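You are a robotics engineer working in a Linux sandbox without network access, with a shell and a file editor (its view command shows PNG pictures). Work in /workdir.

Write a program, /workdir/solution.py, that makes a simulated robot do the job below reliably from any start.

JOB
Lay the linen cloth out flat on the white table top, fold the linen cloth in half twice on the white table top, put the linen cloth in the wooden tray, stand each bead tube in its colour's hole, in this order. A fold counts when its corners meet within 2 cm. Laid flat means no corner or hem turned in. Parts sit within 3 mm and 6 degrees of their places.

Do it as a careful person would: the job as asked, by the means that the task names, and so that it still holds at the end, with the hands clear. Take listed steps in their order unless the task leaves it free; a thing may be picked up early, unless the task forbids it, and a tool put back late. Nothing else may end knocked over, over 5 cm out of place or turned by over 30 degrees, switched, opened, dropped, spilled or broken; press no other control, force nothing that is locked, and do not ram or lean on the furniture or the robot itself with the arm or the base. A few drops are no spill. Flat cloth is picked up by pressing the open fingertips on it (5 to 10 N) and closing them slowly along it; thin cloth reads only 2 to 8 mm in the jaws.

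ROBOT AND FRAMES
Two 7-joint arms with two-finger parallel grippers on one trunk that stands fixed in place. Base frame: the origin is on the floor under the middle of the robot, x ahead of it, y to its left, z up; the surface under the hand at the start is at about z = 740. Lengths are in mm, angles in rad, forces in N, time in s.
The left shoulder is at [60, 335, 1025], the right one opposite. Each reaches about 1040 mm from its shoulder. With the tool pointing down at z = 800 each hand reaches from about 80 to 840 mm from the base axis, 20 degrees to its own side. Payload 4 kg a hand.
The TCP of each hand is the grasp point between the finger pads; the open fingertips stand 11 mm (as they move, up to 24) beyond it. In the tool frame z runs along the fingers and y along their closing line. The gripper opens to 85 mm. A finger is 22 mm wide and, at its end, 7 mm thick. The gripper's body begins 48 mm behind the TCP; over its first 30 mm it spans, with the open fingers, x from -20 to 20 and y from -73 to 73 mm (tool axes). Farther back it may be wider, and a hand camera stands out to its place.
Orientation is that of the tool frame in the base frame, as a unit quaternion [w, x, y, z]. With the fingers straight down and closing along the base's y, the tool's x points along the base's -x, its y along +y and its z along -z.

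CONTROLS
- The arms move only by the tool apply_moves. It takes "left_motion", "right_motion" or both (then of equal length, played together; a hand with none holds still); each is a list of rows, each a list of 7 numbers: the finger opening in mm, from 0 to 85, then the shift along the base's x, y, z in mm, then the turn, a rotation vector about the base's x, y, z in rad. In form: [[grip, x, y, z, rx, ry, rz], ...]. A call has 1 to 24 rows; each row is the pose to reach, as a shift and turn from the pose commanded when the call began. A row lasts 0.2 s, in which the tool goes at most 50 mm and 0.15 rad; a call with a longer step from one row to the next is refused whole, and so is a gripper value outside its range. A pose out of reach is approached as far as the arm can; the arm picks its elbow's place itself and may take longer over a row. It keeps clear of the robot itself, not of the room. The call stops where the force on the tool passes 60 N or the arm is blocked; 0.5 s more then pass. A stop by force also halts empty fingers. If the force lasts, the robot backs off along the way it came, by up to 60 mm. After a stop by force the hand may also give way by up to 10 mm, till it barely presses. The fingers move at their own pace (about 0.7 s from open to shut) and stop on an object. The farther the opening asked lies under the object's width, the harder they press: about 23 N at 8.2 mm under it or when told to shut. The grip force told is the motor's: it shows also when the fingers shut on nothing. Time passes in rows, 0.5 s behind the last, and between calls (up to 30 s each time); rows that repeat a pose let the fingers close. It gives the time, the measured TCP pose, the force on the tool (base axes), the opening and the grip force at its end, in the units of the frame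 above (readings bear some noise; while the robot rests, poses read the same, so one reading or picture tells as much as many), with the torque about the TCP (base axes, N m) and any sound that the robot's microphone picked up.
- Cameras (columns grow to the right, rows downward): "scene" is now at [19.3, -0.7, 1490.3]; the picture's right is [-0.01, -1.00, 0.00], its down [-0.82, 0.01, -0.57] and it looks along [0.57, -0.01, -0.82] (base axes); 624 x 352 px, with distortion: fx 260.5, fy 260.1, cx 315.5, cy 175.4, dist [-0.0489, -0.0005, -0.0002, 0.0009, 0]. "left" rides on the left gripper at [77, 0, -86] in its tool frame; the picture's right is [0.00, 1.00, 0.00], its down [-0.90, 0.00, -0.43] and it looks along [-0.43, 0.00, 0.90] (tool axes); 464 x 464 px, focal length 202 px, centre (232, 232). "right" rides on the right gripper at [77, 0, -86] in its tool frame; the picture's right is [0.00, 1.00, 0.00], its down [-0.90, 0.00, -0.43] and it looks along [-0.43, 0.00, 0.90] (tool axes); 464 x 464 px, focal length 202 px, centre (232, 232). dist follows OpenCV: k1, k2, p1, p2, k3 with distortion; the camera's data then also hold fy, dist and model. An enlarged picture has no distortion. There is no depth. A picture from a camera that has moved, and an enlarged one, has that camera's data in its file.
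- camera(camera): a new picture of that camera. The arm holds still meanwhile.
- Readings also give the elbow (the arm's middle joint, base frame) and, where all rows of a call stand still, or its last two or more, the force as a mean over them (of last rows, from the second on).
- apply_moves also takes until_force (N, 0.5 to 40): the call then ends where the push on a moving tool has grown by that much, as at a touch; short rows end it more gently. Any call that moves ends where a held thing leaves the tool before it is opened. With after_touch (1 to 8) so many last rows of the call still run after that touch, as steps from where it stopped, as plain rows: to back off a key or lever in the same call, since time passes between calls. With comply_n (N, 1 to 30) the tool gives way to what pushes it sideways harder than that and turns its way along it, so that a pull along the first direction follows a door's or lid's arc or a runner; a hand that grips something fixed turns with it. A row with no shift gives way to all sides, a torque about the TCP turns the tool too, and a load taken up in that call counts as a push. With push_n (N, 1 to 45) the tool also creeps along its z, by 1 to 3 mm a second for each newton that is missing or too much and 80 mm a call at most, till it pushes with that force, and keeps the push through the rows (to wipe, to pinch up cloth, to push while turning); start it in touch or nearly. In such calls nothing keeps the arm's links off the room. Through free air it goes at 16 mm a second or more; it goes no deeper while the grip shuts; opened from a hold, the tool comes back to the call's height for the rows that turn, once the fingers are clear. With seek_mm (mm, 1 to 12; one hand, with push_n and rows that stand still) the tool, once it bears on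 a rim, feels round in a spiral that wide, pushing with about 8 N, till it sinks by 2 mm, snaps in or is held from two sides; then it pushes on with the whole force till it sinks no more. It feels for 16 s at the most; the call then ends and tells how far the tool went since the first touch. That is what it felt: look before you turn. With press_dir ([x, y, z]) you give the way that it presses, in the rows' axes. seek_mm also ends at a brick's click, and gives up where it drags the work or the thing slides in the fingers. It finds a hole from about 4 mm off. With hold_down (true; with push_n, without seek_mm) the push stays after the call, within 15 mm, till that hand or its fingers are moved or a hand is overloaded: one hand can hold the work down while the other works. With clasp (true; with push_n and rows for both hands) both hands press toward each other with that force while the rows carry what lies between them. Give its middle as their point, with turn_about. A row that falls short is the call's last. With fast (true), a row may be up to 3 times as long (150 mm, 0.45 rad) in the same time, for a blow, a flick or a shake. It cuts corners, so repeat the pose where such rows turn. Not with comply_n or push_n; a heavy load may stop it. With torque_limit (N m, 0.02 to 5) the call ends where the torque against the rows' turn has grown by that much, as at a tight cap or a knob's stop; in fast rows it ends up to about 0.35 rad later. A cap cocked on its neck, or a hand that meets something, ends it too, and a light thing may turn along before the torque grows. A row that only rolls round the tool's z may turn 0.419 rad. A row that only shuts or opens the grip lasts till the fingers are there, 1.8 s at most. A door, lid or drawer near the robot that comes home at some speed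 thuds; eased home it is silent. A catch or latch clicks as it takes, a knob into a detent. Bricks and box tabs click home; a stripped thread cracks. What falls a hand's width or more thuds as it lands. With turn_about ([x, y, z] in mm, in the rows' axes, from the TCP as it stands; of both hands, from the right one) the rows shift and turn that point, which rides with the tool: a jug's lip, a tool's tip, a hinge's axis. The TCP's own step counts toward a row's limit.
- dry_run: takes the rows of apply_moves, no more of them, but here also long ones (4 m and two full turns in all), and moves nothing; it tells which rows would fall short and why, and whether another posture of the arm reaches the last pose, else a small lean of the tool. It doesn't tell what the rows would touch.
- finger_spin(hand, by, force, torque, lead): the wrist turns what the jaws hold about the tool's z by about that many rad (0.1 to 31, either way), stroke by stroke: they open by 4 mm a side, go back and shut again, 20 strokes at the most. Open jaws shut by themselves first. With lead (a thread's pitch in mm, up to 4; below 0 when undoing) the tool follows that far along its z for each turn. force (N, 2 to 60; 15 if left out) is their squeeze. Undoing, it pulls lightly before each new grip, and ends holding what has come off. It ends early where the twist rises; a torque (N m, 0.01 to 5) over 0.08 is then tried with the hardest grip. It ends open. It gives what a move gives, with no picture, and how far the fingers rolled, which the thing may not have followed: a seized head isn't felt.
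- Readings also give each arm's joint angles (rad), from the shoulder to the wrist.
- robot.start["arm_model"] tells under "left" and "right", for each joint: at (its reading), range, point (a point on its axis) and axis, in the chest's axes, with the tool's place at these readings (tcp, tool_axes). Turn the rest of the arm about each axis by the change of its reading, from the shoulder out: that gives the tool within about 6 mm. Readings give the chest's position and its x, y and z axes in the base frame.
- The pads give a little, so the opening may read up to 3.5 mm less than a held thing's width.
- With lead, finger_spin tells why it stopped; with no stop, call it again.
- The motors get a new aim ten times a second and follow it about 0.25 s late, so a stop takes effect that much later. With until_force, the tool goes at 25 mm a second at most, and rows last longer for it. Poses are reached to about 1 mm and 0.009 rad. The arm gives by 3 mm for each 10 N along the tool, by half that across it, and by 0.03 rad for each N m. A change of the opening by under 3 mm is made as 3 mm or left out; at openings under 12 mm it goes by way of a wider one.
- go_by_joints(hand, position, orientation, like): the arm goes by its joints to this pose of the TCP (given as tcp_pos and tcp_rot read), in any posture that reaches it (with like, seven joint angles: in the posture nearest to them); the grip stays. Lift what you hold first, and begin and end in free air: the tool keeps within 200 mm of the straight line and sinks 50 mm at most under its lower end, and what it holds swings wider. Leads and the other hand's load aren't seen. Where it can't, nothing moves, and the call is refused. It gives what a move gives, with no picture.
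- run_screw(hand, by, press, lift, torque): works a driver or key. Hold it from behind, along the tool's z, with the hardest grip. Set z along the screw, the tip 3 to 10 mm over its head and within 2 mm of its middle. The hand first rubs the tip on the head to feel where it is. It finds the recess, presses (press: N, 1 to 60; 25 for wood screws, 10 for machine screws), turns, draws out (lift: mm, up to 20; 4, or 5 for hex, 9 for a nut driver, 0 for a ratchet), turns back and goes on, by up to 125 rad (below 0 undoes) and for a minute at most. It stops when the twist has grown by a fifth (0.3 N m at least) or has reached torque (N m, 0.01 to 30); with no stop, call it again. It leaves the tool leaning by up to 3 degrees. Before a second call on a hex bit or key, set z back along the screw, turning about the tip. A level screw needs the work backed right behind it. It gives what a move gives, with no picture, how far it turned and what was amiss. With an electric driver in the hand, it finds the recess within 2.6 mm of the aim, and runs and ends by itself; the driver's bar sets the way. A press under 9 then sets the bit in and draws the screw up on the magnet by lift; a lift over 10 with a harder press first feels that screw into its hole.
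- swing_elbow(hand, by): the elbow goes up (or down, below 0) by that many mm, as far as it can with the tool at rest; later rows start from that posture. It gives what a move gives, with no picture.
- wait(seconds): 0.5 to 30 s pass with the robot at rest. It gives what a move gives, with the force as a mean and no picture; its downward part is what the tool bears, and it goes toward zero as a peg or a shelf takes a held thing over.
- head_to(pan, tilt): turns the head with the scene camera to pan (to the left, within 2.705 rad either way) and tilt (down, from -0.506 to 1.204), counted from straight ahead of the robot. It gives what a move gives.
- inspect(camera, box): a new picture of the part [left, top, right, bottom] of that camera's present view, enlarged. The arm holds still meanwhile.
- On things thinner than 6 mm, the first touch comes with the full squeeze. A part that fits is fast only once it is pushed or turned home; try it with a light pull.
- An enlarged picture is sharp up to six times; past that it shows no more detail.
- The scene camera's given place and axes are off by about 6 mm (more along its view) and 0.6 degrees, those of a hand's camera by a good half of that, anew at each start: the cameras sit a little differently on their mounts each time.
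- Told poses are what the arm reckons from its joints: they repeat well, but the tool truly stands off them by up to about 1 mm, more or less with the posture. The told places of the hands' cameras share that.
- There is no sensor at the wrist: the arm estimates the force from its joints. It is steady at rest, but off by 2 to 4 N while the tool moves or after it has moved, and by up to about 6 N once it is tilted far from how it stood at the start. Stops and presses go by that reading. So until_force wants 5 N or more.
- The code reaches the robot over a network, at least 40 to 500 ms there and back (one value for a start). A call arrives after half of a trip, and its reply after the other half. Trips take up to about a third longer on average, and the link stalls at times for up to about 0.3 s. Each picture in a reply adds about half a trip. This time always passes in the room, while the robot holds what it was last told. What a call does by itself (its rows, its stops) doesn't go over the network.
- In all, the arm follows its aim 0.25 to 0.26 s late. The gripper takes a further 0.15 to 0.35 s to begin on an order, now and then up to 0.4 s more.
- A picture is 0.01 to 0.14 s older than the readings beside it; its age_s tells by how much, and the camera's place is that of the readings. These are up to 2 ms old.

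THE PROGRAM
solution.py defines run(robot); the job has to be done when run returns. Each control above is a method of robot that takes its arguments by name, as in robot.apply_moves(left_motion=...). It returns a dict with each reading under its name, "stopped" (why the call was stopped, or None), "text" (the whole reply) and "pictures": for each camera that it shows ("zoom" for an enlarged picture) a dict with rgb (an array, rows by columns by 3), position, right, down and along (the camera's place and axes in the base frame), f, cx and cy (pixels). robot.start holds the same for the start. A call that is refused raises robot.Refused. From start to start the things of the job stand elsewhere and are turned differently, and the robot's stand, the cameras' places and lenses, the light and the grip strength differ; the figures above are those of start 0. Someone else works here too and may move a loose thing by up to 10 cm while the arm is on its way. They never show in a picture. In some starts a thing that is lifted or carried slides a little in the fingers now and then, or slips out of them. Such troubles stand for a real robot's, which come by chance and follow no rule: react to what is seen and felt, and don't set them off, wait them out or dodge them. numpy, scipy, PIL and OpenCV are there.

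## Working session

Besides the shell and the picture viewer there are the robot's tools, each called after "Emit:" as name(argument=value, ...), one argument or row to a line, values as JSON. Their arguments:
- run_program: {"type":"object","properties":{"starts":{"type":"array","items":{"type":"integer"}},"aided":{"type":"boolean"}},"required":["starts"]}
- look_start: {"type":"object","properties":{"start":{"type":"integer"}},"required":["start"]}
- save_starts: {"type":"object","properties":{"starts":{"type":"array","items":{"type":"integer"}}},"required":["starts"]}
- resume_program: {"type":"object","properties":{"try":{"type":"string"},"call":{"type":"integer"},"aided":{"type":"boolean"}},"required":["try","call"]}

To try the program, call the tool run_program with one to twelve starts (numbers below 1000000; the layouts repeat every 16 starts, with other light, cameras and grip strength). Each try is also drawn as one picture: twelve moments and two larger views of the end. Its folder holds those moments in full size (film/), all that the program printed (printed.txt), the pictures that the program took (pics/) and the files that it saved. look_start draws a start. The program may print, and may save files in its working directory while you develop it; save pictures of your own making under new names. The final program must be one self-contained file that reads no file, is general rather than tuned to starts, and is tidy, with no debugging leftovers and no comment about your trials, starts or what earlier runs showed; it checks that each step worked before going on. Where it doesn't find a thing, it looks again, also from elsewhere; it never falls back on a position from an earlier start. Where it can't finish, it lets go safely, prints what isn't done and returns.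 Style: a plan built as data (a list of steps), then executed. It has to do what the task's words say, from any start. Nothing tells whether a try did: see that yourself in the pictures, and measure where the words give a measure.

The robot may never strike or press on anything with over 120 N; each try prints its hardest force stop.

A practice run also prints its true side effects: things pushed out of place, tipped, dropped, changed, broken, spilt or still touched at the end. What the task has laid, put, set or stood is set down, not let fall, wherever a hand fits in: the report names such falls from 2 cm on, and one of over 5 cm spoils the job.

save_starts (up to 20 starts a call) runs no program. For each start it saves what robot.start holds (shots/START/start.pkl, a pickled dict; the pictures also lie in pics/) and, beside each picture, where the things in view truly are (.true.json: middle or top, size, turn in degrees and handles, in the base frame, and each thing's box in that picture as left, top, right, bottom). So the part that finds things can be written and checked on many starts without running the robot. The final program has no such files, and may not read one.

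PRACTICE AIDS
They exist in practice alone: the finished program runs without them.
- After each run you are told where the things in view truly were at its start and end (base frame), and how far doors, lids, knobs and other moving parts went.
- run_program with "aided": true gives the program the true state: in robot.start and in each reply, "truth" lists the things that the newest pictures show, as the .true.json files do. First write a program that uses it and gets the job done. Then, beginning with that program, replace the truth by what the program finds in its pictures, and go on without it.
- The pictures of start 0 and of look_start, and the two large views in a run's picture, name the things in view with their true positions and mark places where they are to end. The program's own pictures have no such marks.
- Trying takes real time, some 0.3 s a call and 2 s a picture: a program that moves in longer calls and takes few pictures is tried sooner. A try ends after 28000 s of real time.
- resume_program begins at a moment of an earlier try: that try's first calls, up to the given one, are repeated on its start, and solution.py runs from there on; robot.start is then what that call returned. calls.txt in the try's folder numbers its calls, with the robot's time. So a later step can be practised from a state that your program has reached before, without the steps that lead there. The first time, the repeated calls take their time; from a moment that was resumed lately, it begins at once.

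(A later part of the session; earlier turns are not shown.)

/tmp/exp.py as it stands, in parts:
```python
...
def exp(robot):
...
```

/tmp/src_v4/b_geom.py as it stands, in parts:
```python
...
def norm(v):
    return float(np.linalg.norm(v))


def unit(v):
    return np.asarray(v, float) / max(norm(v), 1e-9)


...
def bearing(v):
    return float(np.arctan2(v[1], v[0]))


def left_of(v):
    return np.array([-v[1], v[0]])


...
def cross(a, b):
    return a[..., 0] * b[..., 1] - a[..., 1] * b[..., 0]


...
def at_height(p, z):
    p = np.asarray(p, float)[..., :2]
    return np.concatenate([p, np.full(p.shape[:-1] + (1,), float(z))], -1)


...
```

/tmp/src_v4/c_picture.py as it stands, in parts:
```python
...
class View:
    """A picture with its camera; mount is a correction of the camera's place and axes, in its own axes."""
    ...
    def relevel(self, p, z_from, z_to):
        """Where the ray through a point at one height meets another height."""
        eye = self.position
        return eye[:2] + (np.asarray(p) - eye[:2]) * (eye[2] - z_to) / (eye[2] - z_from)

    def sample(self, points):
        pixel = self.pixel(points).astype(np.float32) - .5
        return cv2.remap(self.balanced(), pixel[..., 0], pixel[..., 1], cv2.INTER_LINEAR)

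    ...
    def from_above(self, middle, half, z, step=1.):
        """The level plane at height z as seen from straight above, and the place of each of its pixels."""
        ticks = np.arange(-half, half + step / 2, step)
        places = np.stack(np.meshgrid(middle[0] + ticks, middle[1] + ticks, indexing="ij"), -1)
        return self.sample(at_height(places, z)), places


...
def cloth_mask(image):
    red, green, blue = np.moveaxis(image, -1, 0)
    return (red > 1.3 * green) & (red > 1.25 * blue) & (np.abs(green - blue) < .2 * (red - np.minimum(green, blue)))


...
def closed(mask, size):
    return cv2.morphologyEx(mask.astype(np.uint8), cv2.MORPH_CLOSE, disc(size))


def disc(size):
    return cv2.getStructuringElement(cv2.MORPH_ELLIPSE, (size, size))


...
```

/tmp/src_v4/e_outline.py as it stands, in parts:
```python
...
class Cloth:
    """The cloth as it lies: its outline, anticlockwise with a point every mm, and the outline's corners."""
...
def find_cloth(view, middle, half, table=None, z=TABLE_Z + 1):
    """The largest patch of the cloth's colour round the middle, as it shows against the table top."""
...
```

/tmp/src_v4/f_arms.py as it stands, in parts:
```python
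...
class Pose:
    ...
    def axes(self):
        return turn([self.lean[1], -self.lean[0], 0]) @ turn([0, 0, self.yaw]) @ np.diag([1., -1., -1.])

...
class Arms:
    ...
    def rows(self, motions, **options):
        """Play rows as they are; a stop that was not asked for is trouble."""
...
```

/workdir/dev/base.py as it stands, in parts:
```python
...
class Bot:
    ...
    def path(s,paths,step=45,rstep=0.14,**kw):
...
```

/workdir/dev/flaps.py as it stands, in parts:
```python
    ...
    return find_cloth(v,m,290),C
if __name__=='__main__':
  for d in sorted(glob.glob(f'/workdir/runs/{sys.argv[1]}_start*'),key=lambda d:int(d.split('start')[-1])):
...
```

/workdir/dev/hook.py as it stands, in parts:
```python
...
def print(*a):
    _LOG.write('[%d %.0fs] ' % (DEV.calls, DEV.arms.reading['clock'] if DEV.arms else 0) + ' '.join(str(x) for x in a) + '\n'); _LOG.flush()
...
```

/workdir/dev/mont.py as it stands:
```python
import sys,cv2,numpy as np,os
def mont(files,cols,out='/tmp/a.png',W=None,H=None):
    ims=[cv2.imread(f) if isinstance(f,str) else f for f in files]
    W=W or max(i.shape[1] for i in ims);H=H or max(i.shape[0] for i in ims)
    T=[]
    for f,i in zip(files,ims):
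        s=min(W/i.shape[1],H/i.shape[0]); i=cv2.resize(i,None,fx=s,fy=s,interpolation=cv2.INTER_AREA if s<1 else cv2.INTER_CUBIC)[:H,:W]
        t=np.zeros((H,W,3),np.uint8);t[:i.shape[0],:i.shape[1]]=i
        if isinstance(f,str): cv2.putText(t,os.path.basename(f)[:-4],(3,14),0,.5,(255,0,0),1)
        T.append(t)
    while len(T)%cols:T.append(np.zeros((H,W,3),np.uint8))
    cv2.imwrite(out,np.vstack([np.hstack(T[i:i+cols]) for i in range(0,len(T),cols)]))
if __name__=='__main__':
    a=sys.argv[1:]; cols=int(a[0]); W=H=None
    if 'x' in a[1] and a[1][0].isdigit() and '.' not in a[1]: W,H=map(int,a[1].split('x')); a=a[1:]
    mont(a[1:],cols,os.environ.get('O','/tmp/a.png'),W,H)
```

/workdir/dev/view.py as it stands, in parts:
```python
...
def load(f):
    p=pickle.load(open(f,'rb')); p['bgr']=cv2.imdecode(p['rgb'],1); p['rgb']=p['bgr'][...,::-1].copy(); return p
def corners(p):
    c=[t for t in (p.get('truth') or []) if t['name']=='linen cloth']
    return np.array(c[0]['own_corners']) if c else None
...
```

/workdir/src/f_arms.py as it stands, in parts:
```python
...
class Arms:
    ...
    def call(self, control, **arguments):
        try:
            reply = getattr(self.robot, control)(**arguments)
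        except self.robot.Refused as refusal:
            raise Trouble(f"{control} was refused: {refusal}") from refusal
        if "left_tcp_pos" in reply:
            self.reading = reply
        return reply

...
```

View /tmp/a.png

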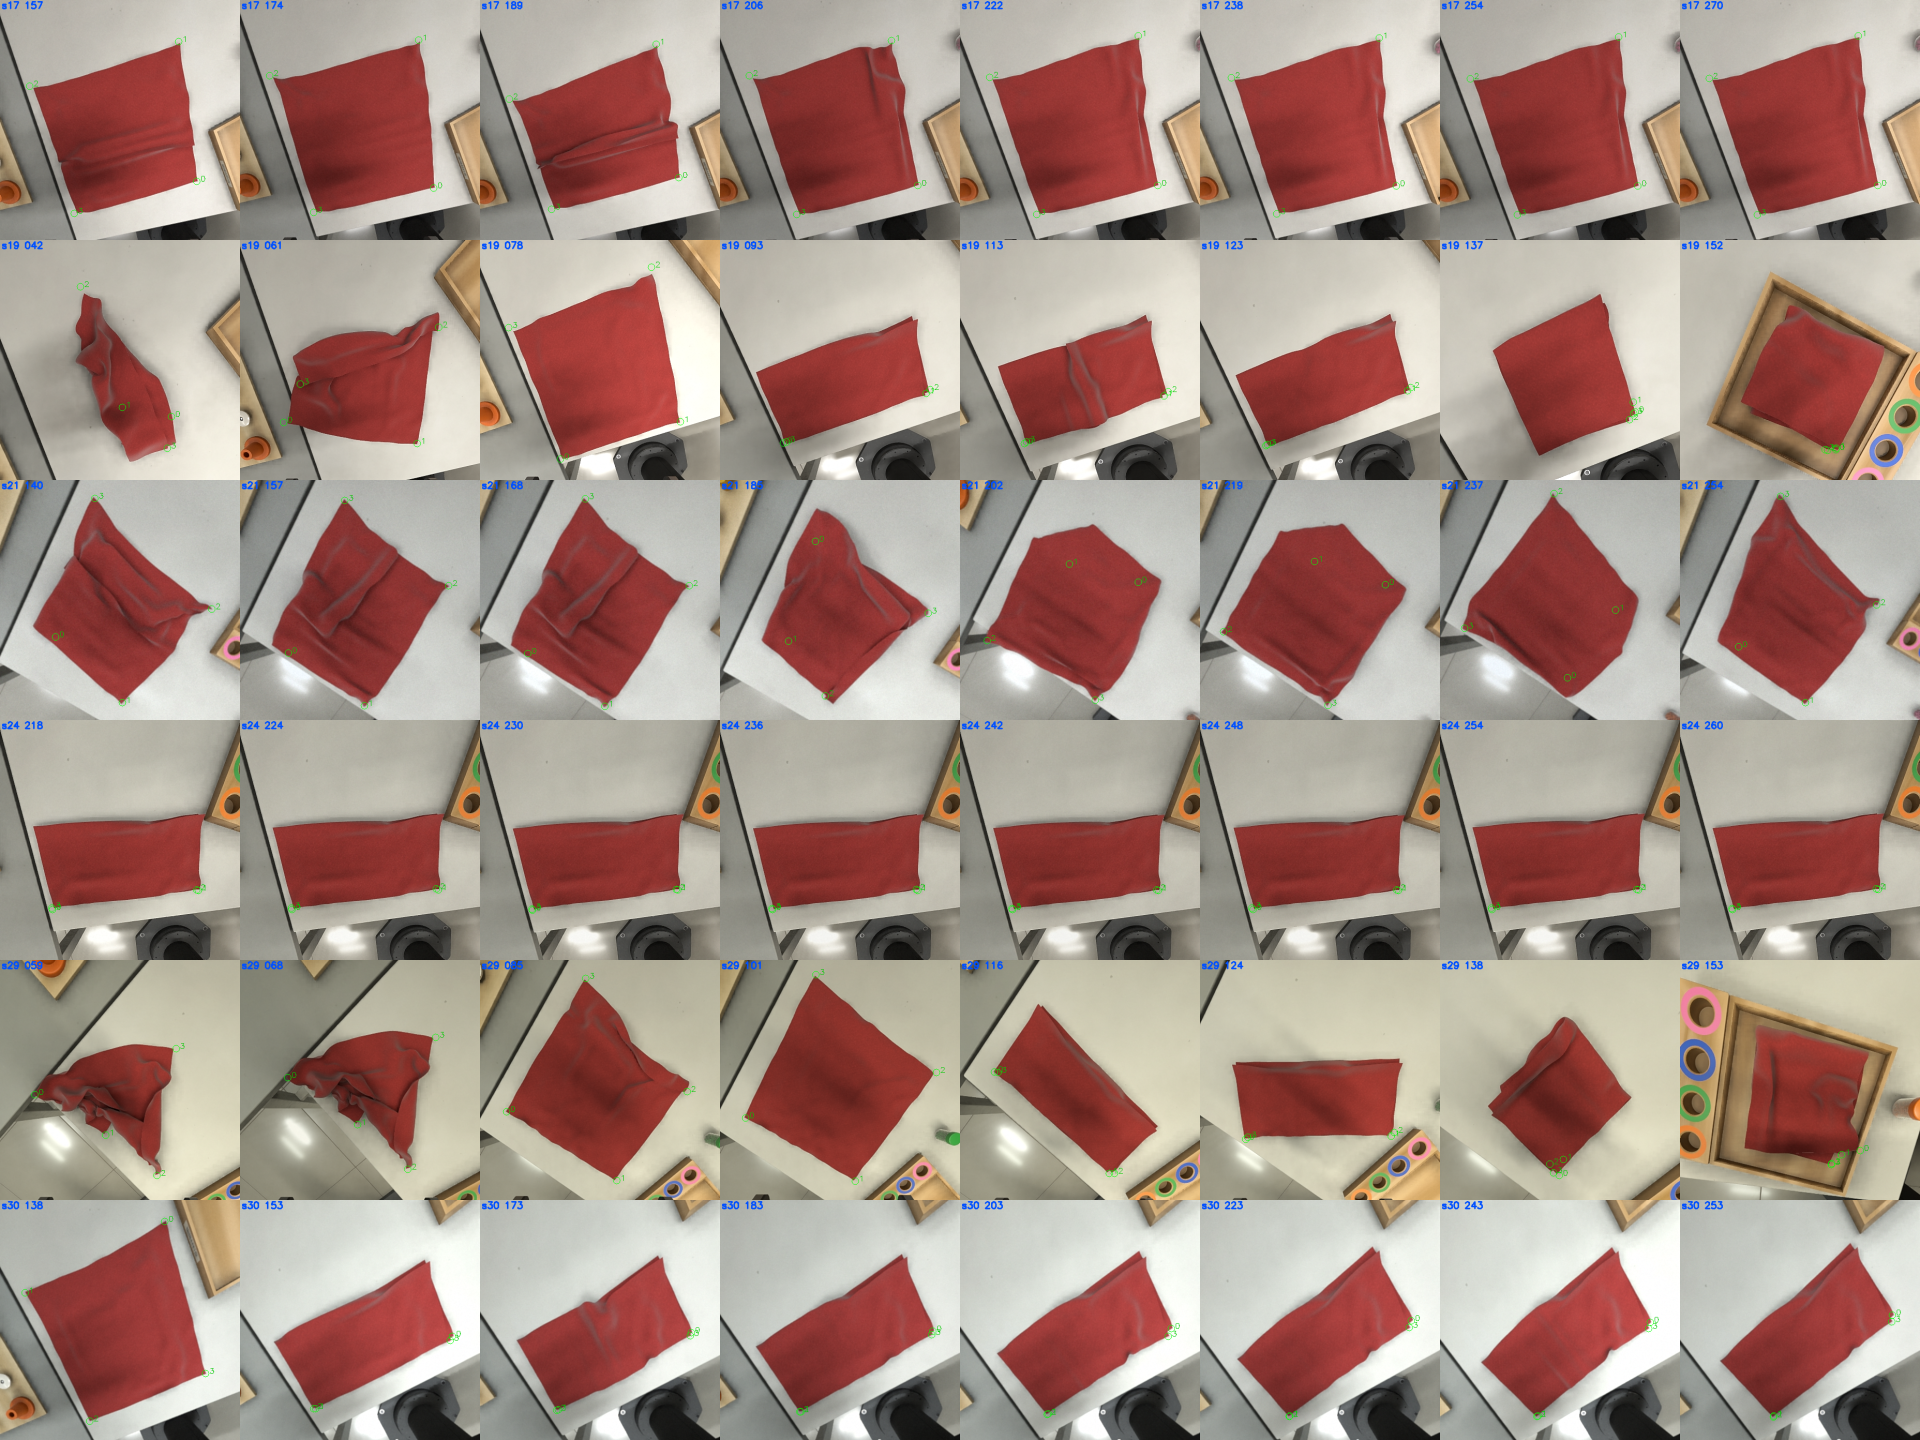

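```bash
cd /workdir; cat > /tmp/t2.py <<'E'
import sys,pickle,glob,re; sys.path.insert(0,'/workdir/dev'); from flaps import *
from scipy.spatial.transform import Rotation as R
db=pickle.load(open('/tmp/db.pkl','rb')); rows=[]
keys=sorted(db)
for f,g in zip(keys,keys[1:]):
    q,r=db[f],db[g]
    if f.split('/')[-2]!=g.split('/')[-2] or not q['act'] or q['act'][0] not in 'at': continue
    held=[(int(a),int(b)) for a,b in re.findall(r'c(\d)@(\d+)',q['act'])]
    if not(len(held)==2 and max(h[1] for h in held)<9 and (held[0][0]-held[1][0])%2): continue
    n0,n1=int(f.split('/d')[-1][:3]),int(g.split('/d')[-1][:3]); d=os.path.dirname(f)
    if any('TROUBLE' in l and n0<=int(l[1:].split()[0])<=n1 for l in open(d+'/log.txt') if l[0]=='['): continue
    t=[x for x in sorted(glob.glob(d+'/d*_take_corners.pkl')) if n0<int(x.split('/d')[-1][:3])<n1]
    if not t: continue
    rd=pickle.load(open(t[0],'rb'))['read']; c0=Cloth(q['outline']); c1=Cloth(r['outline'])
    for k,hand in enumerate(('left','right')):
        i,j=held[k][0],held[1-k][0]; tr=(2*i-j)%4
        ax=R.from_quat(np.roll(rd[hand+'_tcp_rot'],-1)).as_matrix(); ridge=left_of(unit(ax[:2,1]))
        cr=min(c0.corners,key=lambda c:norm(c.point-q['C'][i,:2]))
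        off=(bearing(ridge)-bearing(cr.inward)+np.pi/2)%np.pi-np.pi/2
        s=np.sign(cross(cr.inward,q['C'][j,:2]-q['C'][i,:2])); 
        e0=min(norm(c.point-q['C'][tr,:2]) for c in c0.corners); e1=min(norm(c.point-r['C'][tr,:2]) for c in c1.corners)
        rows.append((q['act'][0],hand[0],round(off*s,1),int(e0),int(e1),q['open'],f[14:31]))
for w in 'at':
  for h in 'lr':
    for clean in (1,0):
      print(w,h,'clean' if clean else 'had',sorted((r[2],r[4]) for r in rows if r[0]==w and r[1]==h and (r[3]<9)==clean))
E
python3 /tmp/t2.py | sed 's/np.float64//g; s/[()]//g'
```

```text
a l clean [-0.1, 1, -0.1, 2, -0.0, 0, 0.0, 0, -0.0, 0, 0.0, 1, -0.0, 1, 0.0, 1, 0.0, 1, 0.0, 1, -0.0, 2, -0.0, 2, -0.0, 2, 0.0, 2, -0.0, 2, -0.0, 2, -0.0, 2, -0.0, 2, -0.0, 2, -0.0, 2, 0.0, 2, -0.0, 2, -0.0, 3, 0.0, 16, 0.0, 18, 0.0, 26, -0.0, 38, 0.0, 40, 0.0, 68, 0.1, 1, 0.4, 27]
a l had [-0.2, 2, -0.0, 1, 0.0, 1, -0.0, 1, 0.0, 2, 0.0, 2, -0.0, 3, 0.0, 3, 0.0, 22, -0.0, 38, 0.0, 63, 0.1, 15, 0.2, 98, 0.4, 0, 0.6, 3]
a r clean [-0.8, 1, -0.6, 2, -0.6, 25, -0.4, 3, -0.3, 1, -0.2, 0, -0.2, 1, -0.2, 1, -0.2, 1, -0.2, 1, -0.1, 0, -0.1, 2, -0.0, 0, 0.0, 1, -0.0, 1, -0.0, 2, -0.0, 2, 0.0, 3, -0.0, 5, -0.0, 14, 0.1, 1, 0.4, 1, 0.4, 3]
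a r had [-0.8, 0, -0.4, 0, -0.3, 1, -0.3, 12, -0.1, 3, -0.1, 85, 0.0, 0, 0.0, 0, -0.0, 0, -0.0, 1, -0.0, 1, 0.0, 1, -0.0, 2, -0.0, 2, -0.0, 3, -0.0, 4, 0.0, 4, 0.0, 11, 0.0, 35, -0.0, 37, -0.0, 60, 0.2, 17, 0.3, 2]
t l clean [-0.1, 2, -0.0, 0, 0.0, 0, 0.0, 0, 0.0, 0, 0.0, 0, -0.0, 0, -0.0, 1, 0.0, 1, -0.0, 1, -0.0, 1, 0.0, 1, -0.0, 1, -0.0, 1, -0.0, 1, -0.0, 1, -0.0, 1, 0.0, 2, -0.0, 2, -0.0, 2, -0.0, 2, 0.0, 2, -0.0, 2, -0.0, 2, 0.0, 3, 0.0, 3, 0.0, 8, -0.0, 18, 0.0, 18, 0.0, 26, 0.0, 42, 0.1, 0, 0.1, 1]
t l had [-0.6, 14, -0.3, 3, 0.0, 0, 0.0, 0, 0.0, 1, -0.0, 2, -0.0, 2, 0.0, 5, -0.0, 6, 0.0, 8, 0.0, 21, -0.0, 22, 0.0, 26, 0.0, 27, 0.0, 68, 0.2, 11]
t r clean [-0.8, 1, -0.7, 0, -0.5, 1, -0.3, 10, -0.2, 1, 0.0, 1, 0.0, 1, 0.0, 1, -0.0, 1, -0.0, 1, -0.0, 1, -0.0, 1, -0.0, 1, -0.0, 2, 0.0, 2, -0.0, 3, 0.0, 4, -0.0, 4, 0.0, 5, 0.0, 5, 0.0, 7, 0.0, 7, 0.0, 7, 0.0, 9, 0.0, 46, 0.0, 74, 0.1, 3, 0.5, 5, 0.7, 0]
t r had [-0.8, 39, -0.7, 18, -0.5, 19, -0.1, 2, -0.1, 18, 0.0, 1, 0.0, 2, 0.0, 2, -0.0, 8, -0.0, 9, -0.0, 9, 0.0, 11, -0.0, 12, -0.0, 16, -0.0, 16, -0.0, 19, 0.0, 21, 0.0, 39, 0.1, 36, 0.6, 10]
```

```bash
cd /workdir; cat > /tmp/t3.py <<'E'
import sys,pickle,glob,re; sys.path.insert(0,'/workdir/dev'); from flaps import *
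from mont import mont
db=pickle.load(open('/tmp/db.pkl','rb')); seen={}; ims=[]
for f in sorted(db):
    d=f.split('/')[-2]
    if d in seen: continue
    seen[d]=f
fs=sorted(seen.values(),key=lambda f:(int(f.split('/')[-2].split('start')[1])%16,f))
last=None
for f in fs:
    s=int(f.split('/')[-2].split('start')[1])
    if s==last: continue
    last=s
    p=load(f); v=View(p,'left',p['mount']); c=Cloth(db[f]['outline']); C=db[f]['C']
    im,pl=v.from_above(c.middle,160,741,1.); im=np.clip(im[...,::-1]*255*1.5,0,255).astype(np.uint8).copy()
    px=lambda q:tuple(int(x) for x in (q[:2]-c.middle+160)[::-1])
    for i,x in enumerate(C): cv2.circle(im,px(v.relevel(x[:2],x[2],741)),7,(0,200,0),1); cv2.putText(im,str(i),px(v.relevel(x[:2],x[2],741)+8),0,.45,(0,150,0),1)
    for k in c.corners: cv2.circle(im,px(k.point),2,(255,0,0),-1); cv2.putText(im,'%.1f'%k.likeness,px(k.point-k.inward*16+[0,-10]),0,.4,(255,0,0),1)
    cv2.putText(im,f.split('/')[-2],(3,14),0,.5,(0,0,0),1); ims.append(im)
print(len(ims)); mont(ims[:24],6,'/tmp/a.png',321,321)
E
python3 /tmp/t3.py
```

```text
24
```

View /tmp/a.png

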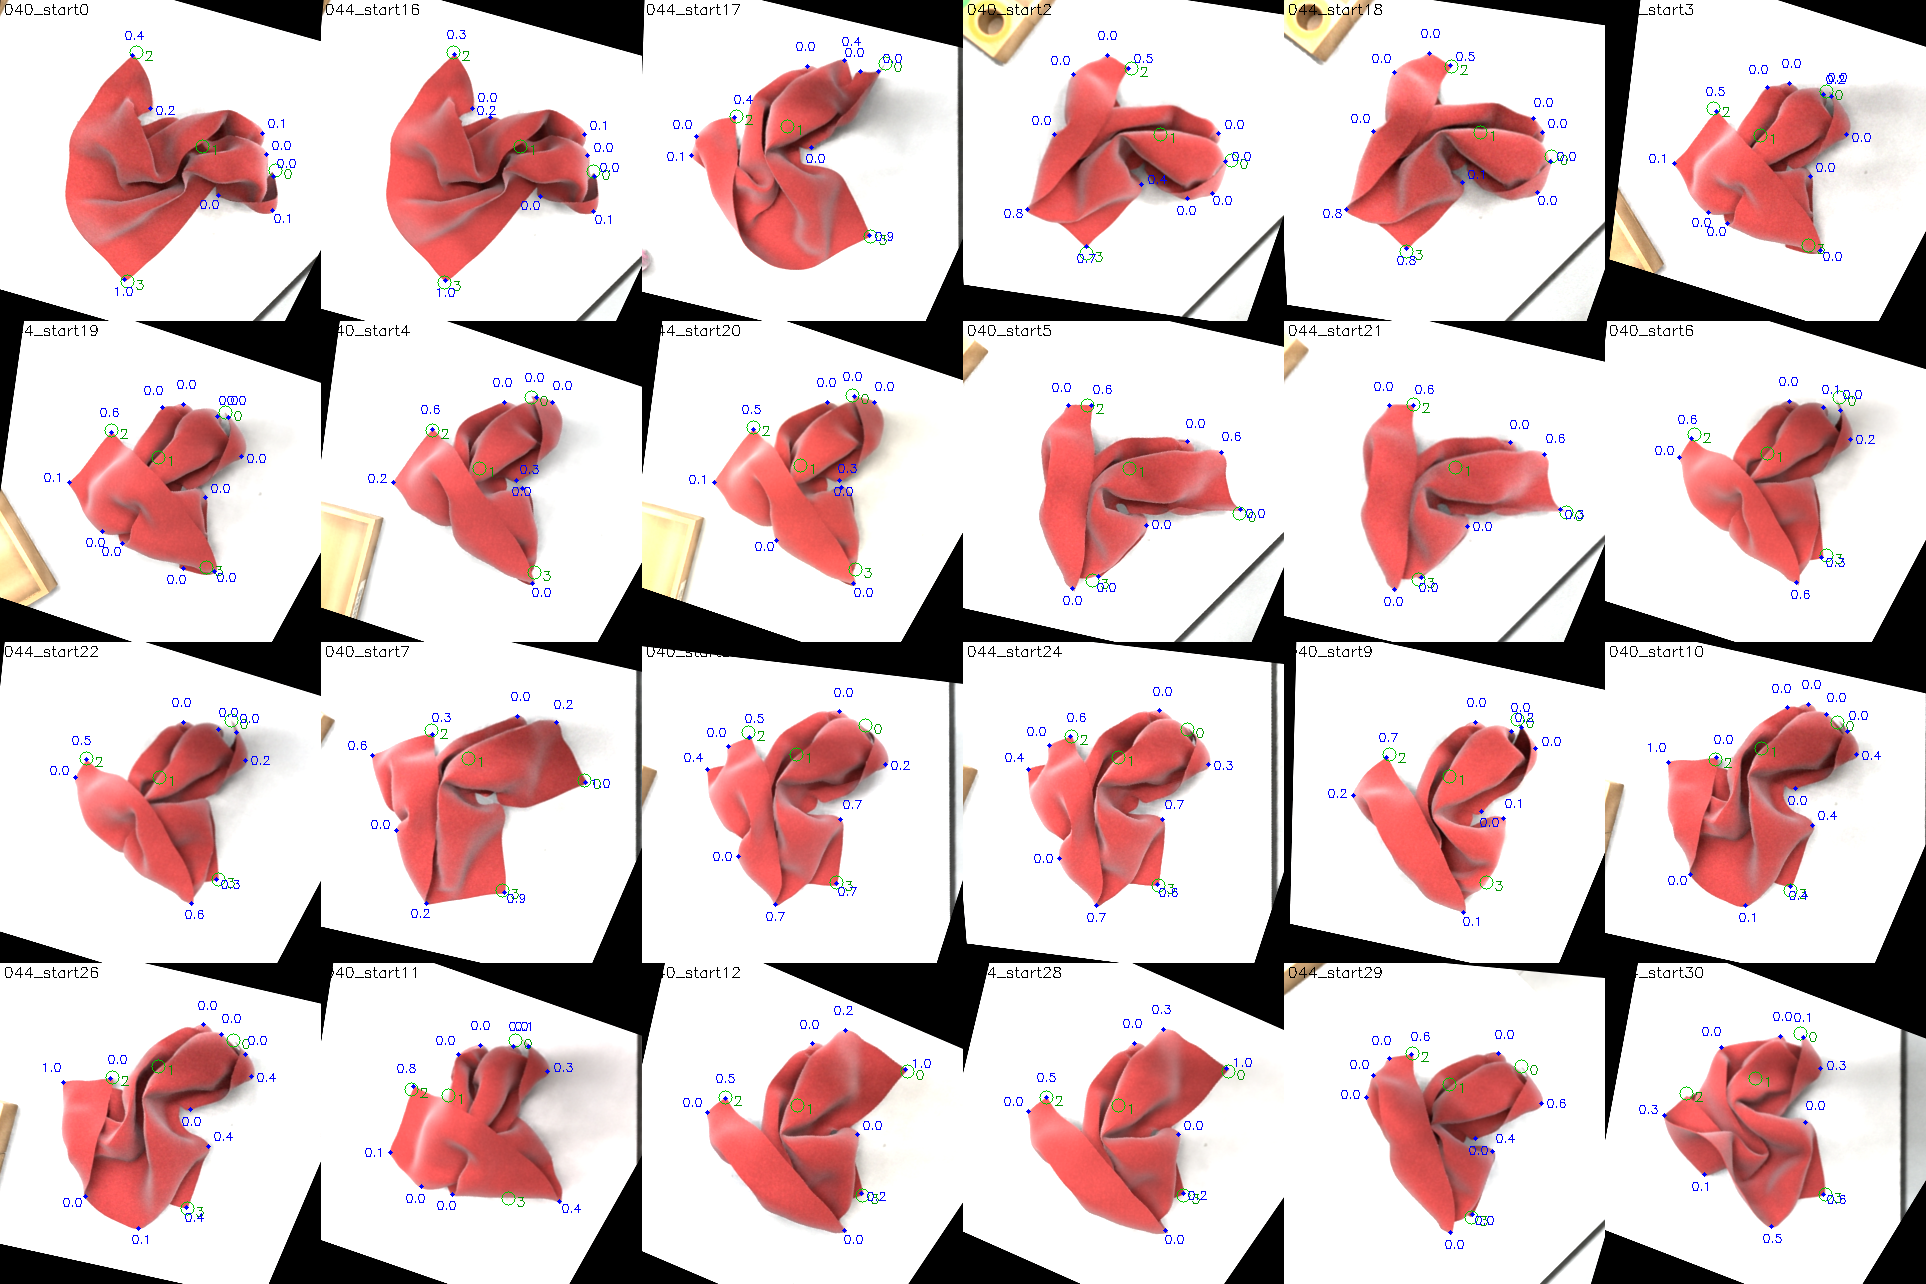

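```bash
cd /workdir; cat > /tmp/t4.py <<'E'
import sys,pickle,glob,re; sys.path.insert(0,'/workdir/dev'); from flaps import *
from mont import mont
out=[]
for f in sorted(glob.glob('/workdir/runs/04[0234]_start*/d*_take_corners.pkl')):
    p=load(f); C=corners(p)
    if C is None: continue
    v=View(p,p['camera'],p['mount']); mid=v.position+v.axes@[ (v.size[0]/2-v.centre[0])/v.focal[0],(v.size[1]/2-v.centre[1])/v.focal[1],1]
    m=v.relevel(mid[:2],mid[2],741); c=find_cloth(v,m,110)
    if c is None or not c.corners: continue
    from scipy.spatial.transform import Rotation as R
    rd=p['read']; h=p['camera']; ax=R.from_quat(np.roll(rd[h+'_tcp_rot'],-1)).as_matrix(); tip=rd[h+'_tcp_pos']+ax@[12,0,124]
    k=min(c.corners,key=lambda k:norm(k.point+34*k.inward-tip[:2]))
    e=min(norm(v.relevel(x[:2],x[2],741)-k.point) for x in C)
    t=np.arange(-30,30,.33); P=k.point+(t[::-1,None,None]*-1+18)*k.inward+t[None,:,None]*left_of(k.inward)
    im=np.clip(v.sample(at_height(P,741))[...,::-1]*255*1.0,0,255).astype(np.uint8).copy()
    cv2.putText(im,'%d l%.1f'%(e,k.likeness),(2,12),0,.45,(255,0,0),1)
    out.append((e,k.likeness,im))
A=[o for o in out if o[0]<5]; B=[o for o in out if o[0]>12]; print(len(A),len(B))
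B.sort(key=lambda o:-o[1]); import random; random.seed(1); A=random.sample(A,30)
mont([o[2] for o in A+B[:40]],10,'/tmp/a.png',182,182)
E
python3 /tmp/t4.py
```

```text
360 139
```

View /tmp/a.png

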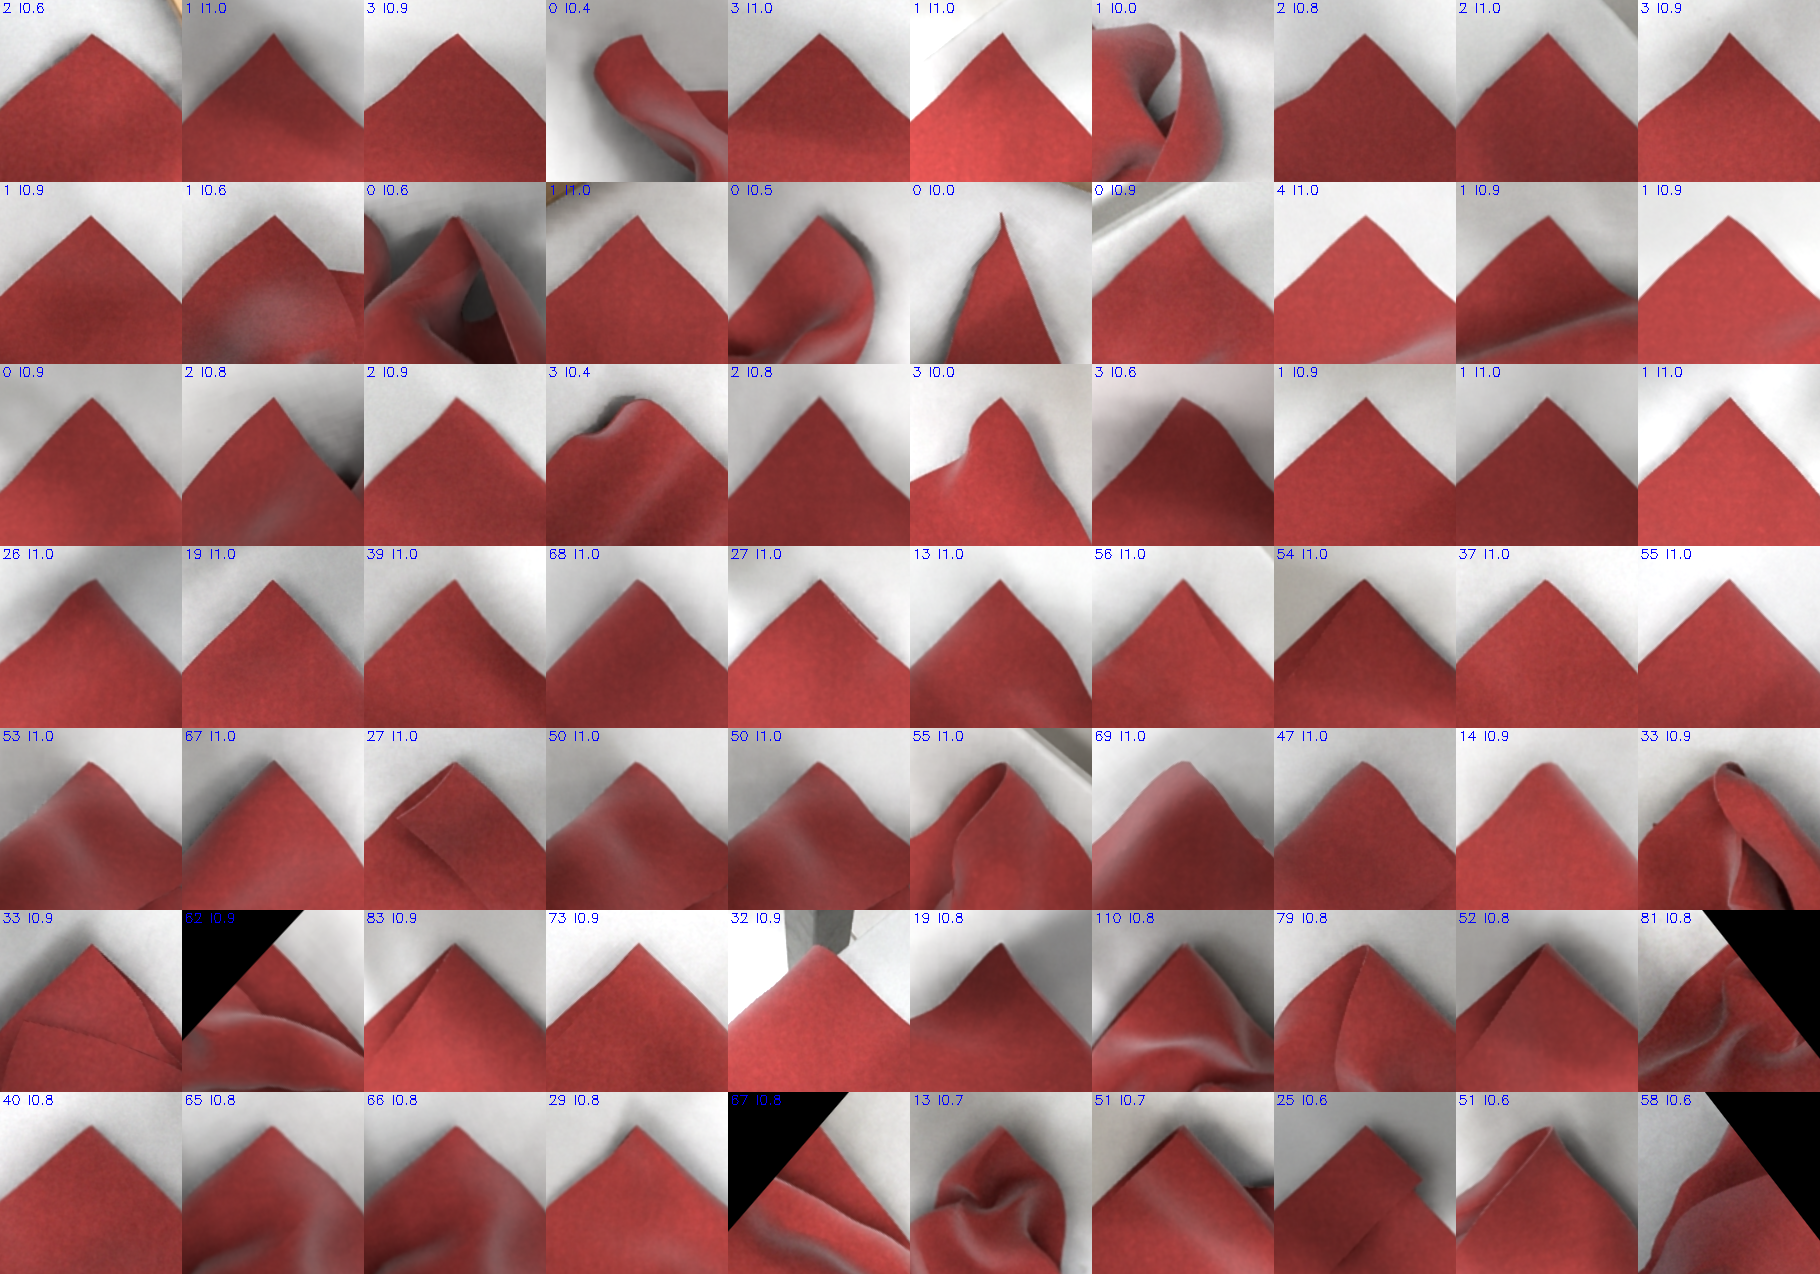

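```bash
cd /workdir; python3 -c "import sklearn" ; nproc; cat > /tmp/feat.py <<'E'
import sys,pickle,glob,re; sys.path.insert(0,'/workdir/dev'); from flaps import *
from multiprocessing import Pool
db=pickle.load(open('/tmp/db.pkl','rb'))
def feats(c,v,k):
    O=c.outline; n=len(O); F={}
    F['a']=min(((k.angle-88)/20)**2,6); F['acute']=max(80-k.angle,0)/20; F['obt']=min(max(k.angle-92,0)/15,3); F['blunt']=min(k.blunt,8)
    F['leg']=np.log(min(k.legs)); F['Leg']=np.log(max(k.legs))
    def ang(r):
        a,b=O[(k.index-r)%n]-k.point,O[(k.index+r)%n]-k.point; return np.degrees(np.arccos(np.clip(unit(a)@unit(b),-1,1)))
    for r in (3,6,12,25,50): F['ang%d'%r]=abs(ang(r)-(100 if r<5 else 90))/20
    F['s3']=ang(3)/20; F['s6']=ang(6)/20; F['s50']=ang(50)/20
    sh=[];sn=[]
    for way in (-1,1):
        idx=(k.index+way*np.arange(3,26))%n; P=O[idx]; N=left_of(unit(O[(k.index+way*26)%n]-O[(k.index+way*3)%n])*way)
        S=np.median(v.sample(at_height(P[:,None]+np.array([-12,-6,-3,1.5,3,8])[:,None]*N,741)),0)
        sh.append(np.clip(np.log(S[2,1]/S[0,1]),-.4,.1)); g=S[:,1]/S[:,0]; sn.append(max(g[3],g[4])-g[5])
    F['shmin']=min(sh)*10;F['shmax']=max(sh)*10;F['snmax']=np.clip(max(sn)*10,-1,2);F['snmin']=np.clip(min(sn)*10,-1,2)
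    for R in (22,45):
        t=np.arange(-R,R+1.); P=k.point+np.stack(np.meshgrid(t,t,indexing='ij'),-1); im=v.sample(at_height(P,741))
        m=cv2.erode(closed(cloth_mask(im),3),disc(7))>0; m&=np.linalg.norm(P-k.point,axis=-1)<R
        if m.sum()<10: F['r%d'%R]=1;F['g%d'%R]=1; F['fill%d'%R]=0; continue
        L=cv2.GaussianBlur(np.log(im[...,0]),(0,0),.8); G=np.hypot(*np.gradient(L)); F['r%d'%R]=np.log(np.percentile(G[m],96)*100+.5)
        g=cv2.GaussianBlur(im[...,1]/im[...,0],(0,0),1); F['g%d'%R]=np.log((np.percentile(g[m],96)-np.percentile(g[m],20))*30+.3); F['fill%d'%R]=abs(m.sum()/R**2-(.5 if R<30 else .65))
    F['far']=norm(k.point-c.middle)/100; F['area']=c.area/276**2; F['farr']=norm(k.point-c.middle)/np.sqrt(c.area)
    hull=cv2.convexHull(O.astype(np.float32)); F['hull']=min(cv2.pointPolygonTest(hull,tuple(map(float,k.point)),True),10)/5
    d=[norm(o.point-k.point) for o in c.corners if o is not k]; F['near']=np.log(min(d+[200]))
    F['like']=k.likeness
    return F
def job(f):
    q=db[f]; p=load(f); v=View(p,'left',p['mount']); c=Cloth(q['outline']); C=np.array([v.relevel(x[:2],x[2],741) for x in q['C']])
    return f,[(feats(c,v,k),np.linalg.norm(C-k.point,axis=1)) for k in c.corners]
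if __name__=='__main__':
    fs=[f for f in db if 'flat' in db[f]['step']]
    pickle.dump(dict(Pool(4).map(job,fs)),open('/tmp/feat.pkl','wb'))
E
python3 /tmp/feat.py; cat > /tmp/fit.py <<'E'
import pickle,numpy as np
from scipy.optimize import minimize
D=pickle.load(open('/tmp/feat.pkl','rb')); R=[(F,e.min(),int(f.split('start')[1].split('/')[0])%16) for f,l in D.items() for F,e in l if not 6<e.min()<10]
names=list(R[0][0]); X=np.array([[F[n] for n in names] for F,_,_ in R]); y=np.array([e<8 for _,e,_ in R])*1.; g=np.array([r[2] for r in R]); ar=X[:,names.index('area')]
def fit(X,y,l=1.):
    X=np.c_[X,np.ones(len(X))]; w=np.zeros(X.shape[1])
    for _ in range(12):
        p=1/(1+np.exp(-X@w)); w+=np.linalg.solve((X.T*(p*(1-p)))@X+l*np.eye(len(w)),X.T@(y-p)-l*w)
    return w
def cv(cols):
    p=np.zeros(len(y))
    for k in range(4):
        w=fit(X[g%4!=k][:,cols],y[g%4!=k]); p[g%4==k]=1/(1+np.exp(-(X[g%4==k][:,cols]@w[:-1]+w[-1])))
    return p
def ll(p): return -(y*np.log(p+1e-9)+(1-y)*np.log(1-p+1e-9))
def rep(tag,p): print(tag,'%.3f'%ll(p).mean(),[(round(ll(p)[m].mean(),3),round(np.mean((p>.5)[m]!=y[m]),3)) for m in (ar<.4,(ar>=.4)&(ar<.8),ar>=.8)])
if __name__=='__main__':
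  print(len(y),y.mean()); rep('like',cv([names.index('like')])); sel=[]
  for _ in range(12):
    b=min((c for c in range(len(names)) if c not in sel),key=lambda c:ll(cv(sel+[c])).mean()); sel.append(b); rep(names[b],cv(sel))
  print(dict(zip([names[c] for c in sel],fit(X[:,sel],y).round(2))))
E
python3 /tmp/fit.py | sed 's/np.float64//g'
```

```text
2
2355 0.45690021231422506
like 0.454 [((0.518), (0.226)), ((0.466), (0.188)), ((0.387), (0.164))]
ang6 0.405 [((0.408), (0.184)), ((0.44), (0.209)), ((0.376), (0.15))]
far 0.358 [((0.388), (0.213)), ((0.418), (0.2)), ((0.286), (0.107))]
like 0.338 [((0.382), (0.188)), ((0.388), (0.186)), ((0.259), (0.103))]
snmax 0.325 [((0.363), (0.155)), ((0.363), (0.162)), ((0.26), (0.09))]
s3 0.314 [((0.354), (0.152)), ((0.351), (0.149)), ((0.249), (0.082))]
blunt 0.309 [((0.352), (0.156)), ((0.345), (0.153)), ((0.241), (0.075))]
r22 0.304 [((0.344), (0.138)), ((0.34), (0.147)), ((0.241), (0.083))]
shmin 0.302 [((0.342), (0.14)), ((0.334), (0.146)), ((0.241), (0.084))]
a 0.301 [((0.348), (0.14)), ((0.334), (0.149)), ((0.232), (0.083))]
r45 0.300 [((0.34), (0.13)), ((0.337), (0.144)), ((0.234), (0.082))]
area 0.299 [((0.339), (0.129)), ((0.336), (0.141)), ((0.234), (0.081))]
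acute 0.299 [((0.341), (0.124)), ((0.334), (0.146)), ((0.232), (0.077))]
{'ang6': (-0.7), 'far': (1.53), 'like': (1.56), 'snmax': (-0.77), 's3': (-0.6), 'blunt': (0.23), 'r22': (-0.7), 'shmin': (0.41), 'a': (-0.17), 'r45': (0.41), 'area': (1.05), 'acute': (0.37)}Traceback (most recent call last):
  File "<string>", line 1, in <module>
    import sklearn
ModuleNotFoundError: No module named 'sklearn'
/tmp/feat.py:22: RuntimeWarning: divide by zero encountered in log
  L=cv2.GaussianBlur(np.log(im[...,0]),(0,0),.8); G=np.hypot(*np.gradient(L)); F['r%d'%R]=np.log(np.percentile(G[m],96)*100+.5)
numpy/lib/_function_base_impl.py:1305: RuntimeWarning: invalid value encountered in subtract
  out[tuple(slice1)] = (f[tuple(slice4)] - f[tuple(slice2)]) / (2. * ax_dx)
numpy/lib/_function_base_impl.py:1334: RuntimeWarning: invalid value encountered in subtract
  out[tuple(slice1)] = (f[tuple(slice2)] - f[tuple(slice3)]) / dx_n
numpy/lib/_function_base_impl.py:1327: RuntimeWarning: invalid value encountered in subtract
  out[tuple(slice1)] = (f[tuple(slice2)] - f[tuple(slice3)]) / dx_0
/tmp/feat.py:23: RuntimeWarning: invalid value encountered in divide
  g=cv2.GaussianBlur(im[...,1]/im[...,0],(0,0),1); F['g%d'%R]=np.log((np.percentile(g[m],96)-np.percentile(g[m],20))*30+.3); F['fill%d'%R]=abs(m.sum()/R**2-(.5 if R<30 else .65))
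/tmp/feat.py:22: RuntimeWarning: divide by zero encountered in log
  L=cv2.GaussianBlur(np.log(im[...,0]),(0,0),.8); G=np.hypot(*np.gradient(L)); F['r%d'%R]=np.log(np.percentile(G[m],96)*100+.5)
numpy/lib/_function_base_impl.py:1305: RuntimeWarning: invalid value encountered in subtract
  out[tuple(slice1)] = (f[tuple(slice4)] - f[tuple(slice2)]) / (2. * ax_dx)
numpy/lib/_function_base_impl.py:1334: RuntimeWarning: invalid value encountered in subtract
  out[tuple(slice1)] = (f[tuple(slice2)] - f[tuple(slice3)]) / dx_n
numpy/lib/_function_base_impl.py:1327: RuntimeWarning: invalid value encountered in subtract
  out[tuple(slice1)] = (f[tuple(slice2)] - f[tuple(slice3)]) / dx_0
/tmp/feat.py:23: RuntimeWarning: invalid value encountered in divide
  g=cv2.GaussianBlur(im[...,1]/im[...,0],(0,0),1); F['g%d'%R]=np.log((np.percentile(g[m],96)-np.percentile(g[m],20))*30+.3); F['fill%d'%R]=abs(m.sum()/R**2-(.5 if R<30 else .65))
/tmp/feat.py:22: RuntimeWarning: divide by zero encountered in log
  L=cv2.GaussianBlur(np.log(im[...,0]),(0,0),.8); G=np.hypot(*np.gradient(L)); F['r%d'%R]=np.log(np.percentile(G[m],96)*100+.5)
numpy/lib/_function_base_impl.py:1305: RuntimeWarning: invalid value encountered in subtract
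  out[tuple(slice1)] = (f[tuple(slice4)] - f[tuple(slice2)]) / (2. * ax_dx)
numpy/lib/_function_base_impl.py:1334: RuntimeWarning: invalid value encountered in subtract
  out[tuple(slice1)] = (f[tuple(slice2)] - f[tuple(slice3)]) / dx_n
numpy/lib/_function_base_impl.py:1327: RuntimeWarning: invalid value encountered in subtract
  out[tuple(slice1)] = (f[tuple(slice2)] - f[tuple(slice3)]) / dx_0
/tmp/feat.py:23: RuntimeWarning: invalid value encountered in divide
  g=cv2.GaussianBlur(im[...,1]/im[...,0],(0,0),1); F['g%d'%R]=np.log((np.percentile(g[m],96)-np.percentile(g[m],20))*30+.3); F['fill%d'%R]=abs(m.sum()/R**2-(.5 if R<30 else .65))
/tmp/feat.py:22: RuntimeWarning: divide by zero encountered in log
  L=cv2.GaussianBlur(np.log(im[...,0]),(0,0),.8); G=np.hypot(*np.gradient(L)); F['r%d'%R]=np.log(np.percentile(G[m],96)*100+.5)
numpy/lib/_function_base_impl.py:1305: RuntimeWarning: invalid value encountered in subtract
  out[tuple(slice1)] = (f[tuple(slice4)] - f[tuple(slice2)]) / (2. * ax_dx)
numpy/lib/_function_base_impl.py:1334: RuntimeWarning: invalid value encountered in subtract
  out[tuple(slice1)] = (f[tuple(slice2)] - f[tuple(slice3)]) / dx_n
/tmp/feat.py:23: RuntimeWarning: invalid value encountered in divide
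  g=cv2.GaussianBlur(im[...,1]/im[...,0],(0,0),1); F['g%d'%R]=np.log((np.percentile(g[m],96)-np.percentile(g[m],20))*30+.3); F['fill%d'%R]=abs(m.sum()/R**2-(.5 if R<30 else .65))
numpy/lib/_function_base_impl.py:1327: RuntimeWarning: invalid value encountered in subtract
  out[tuple(slice1)] = (f[tuple(slice2)] - f[tuple(slice3)]) / dx_0
```

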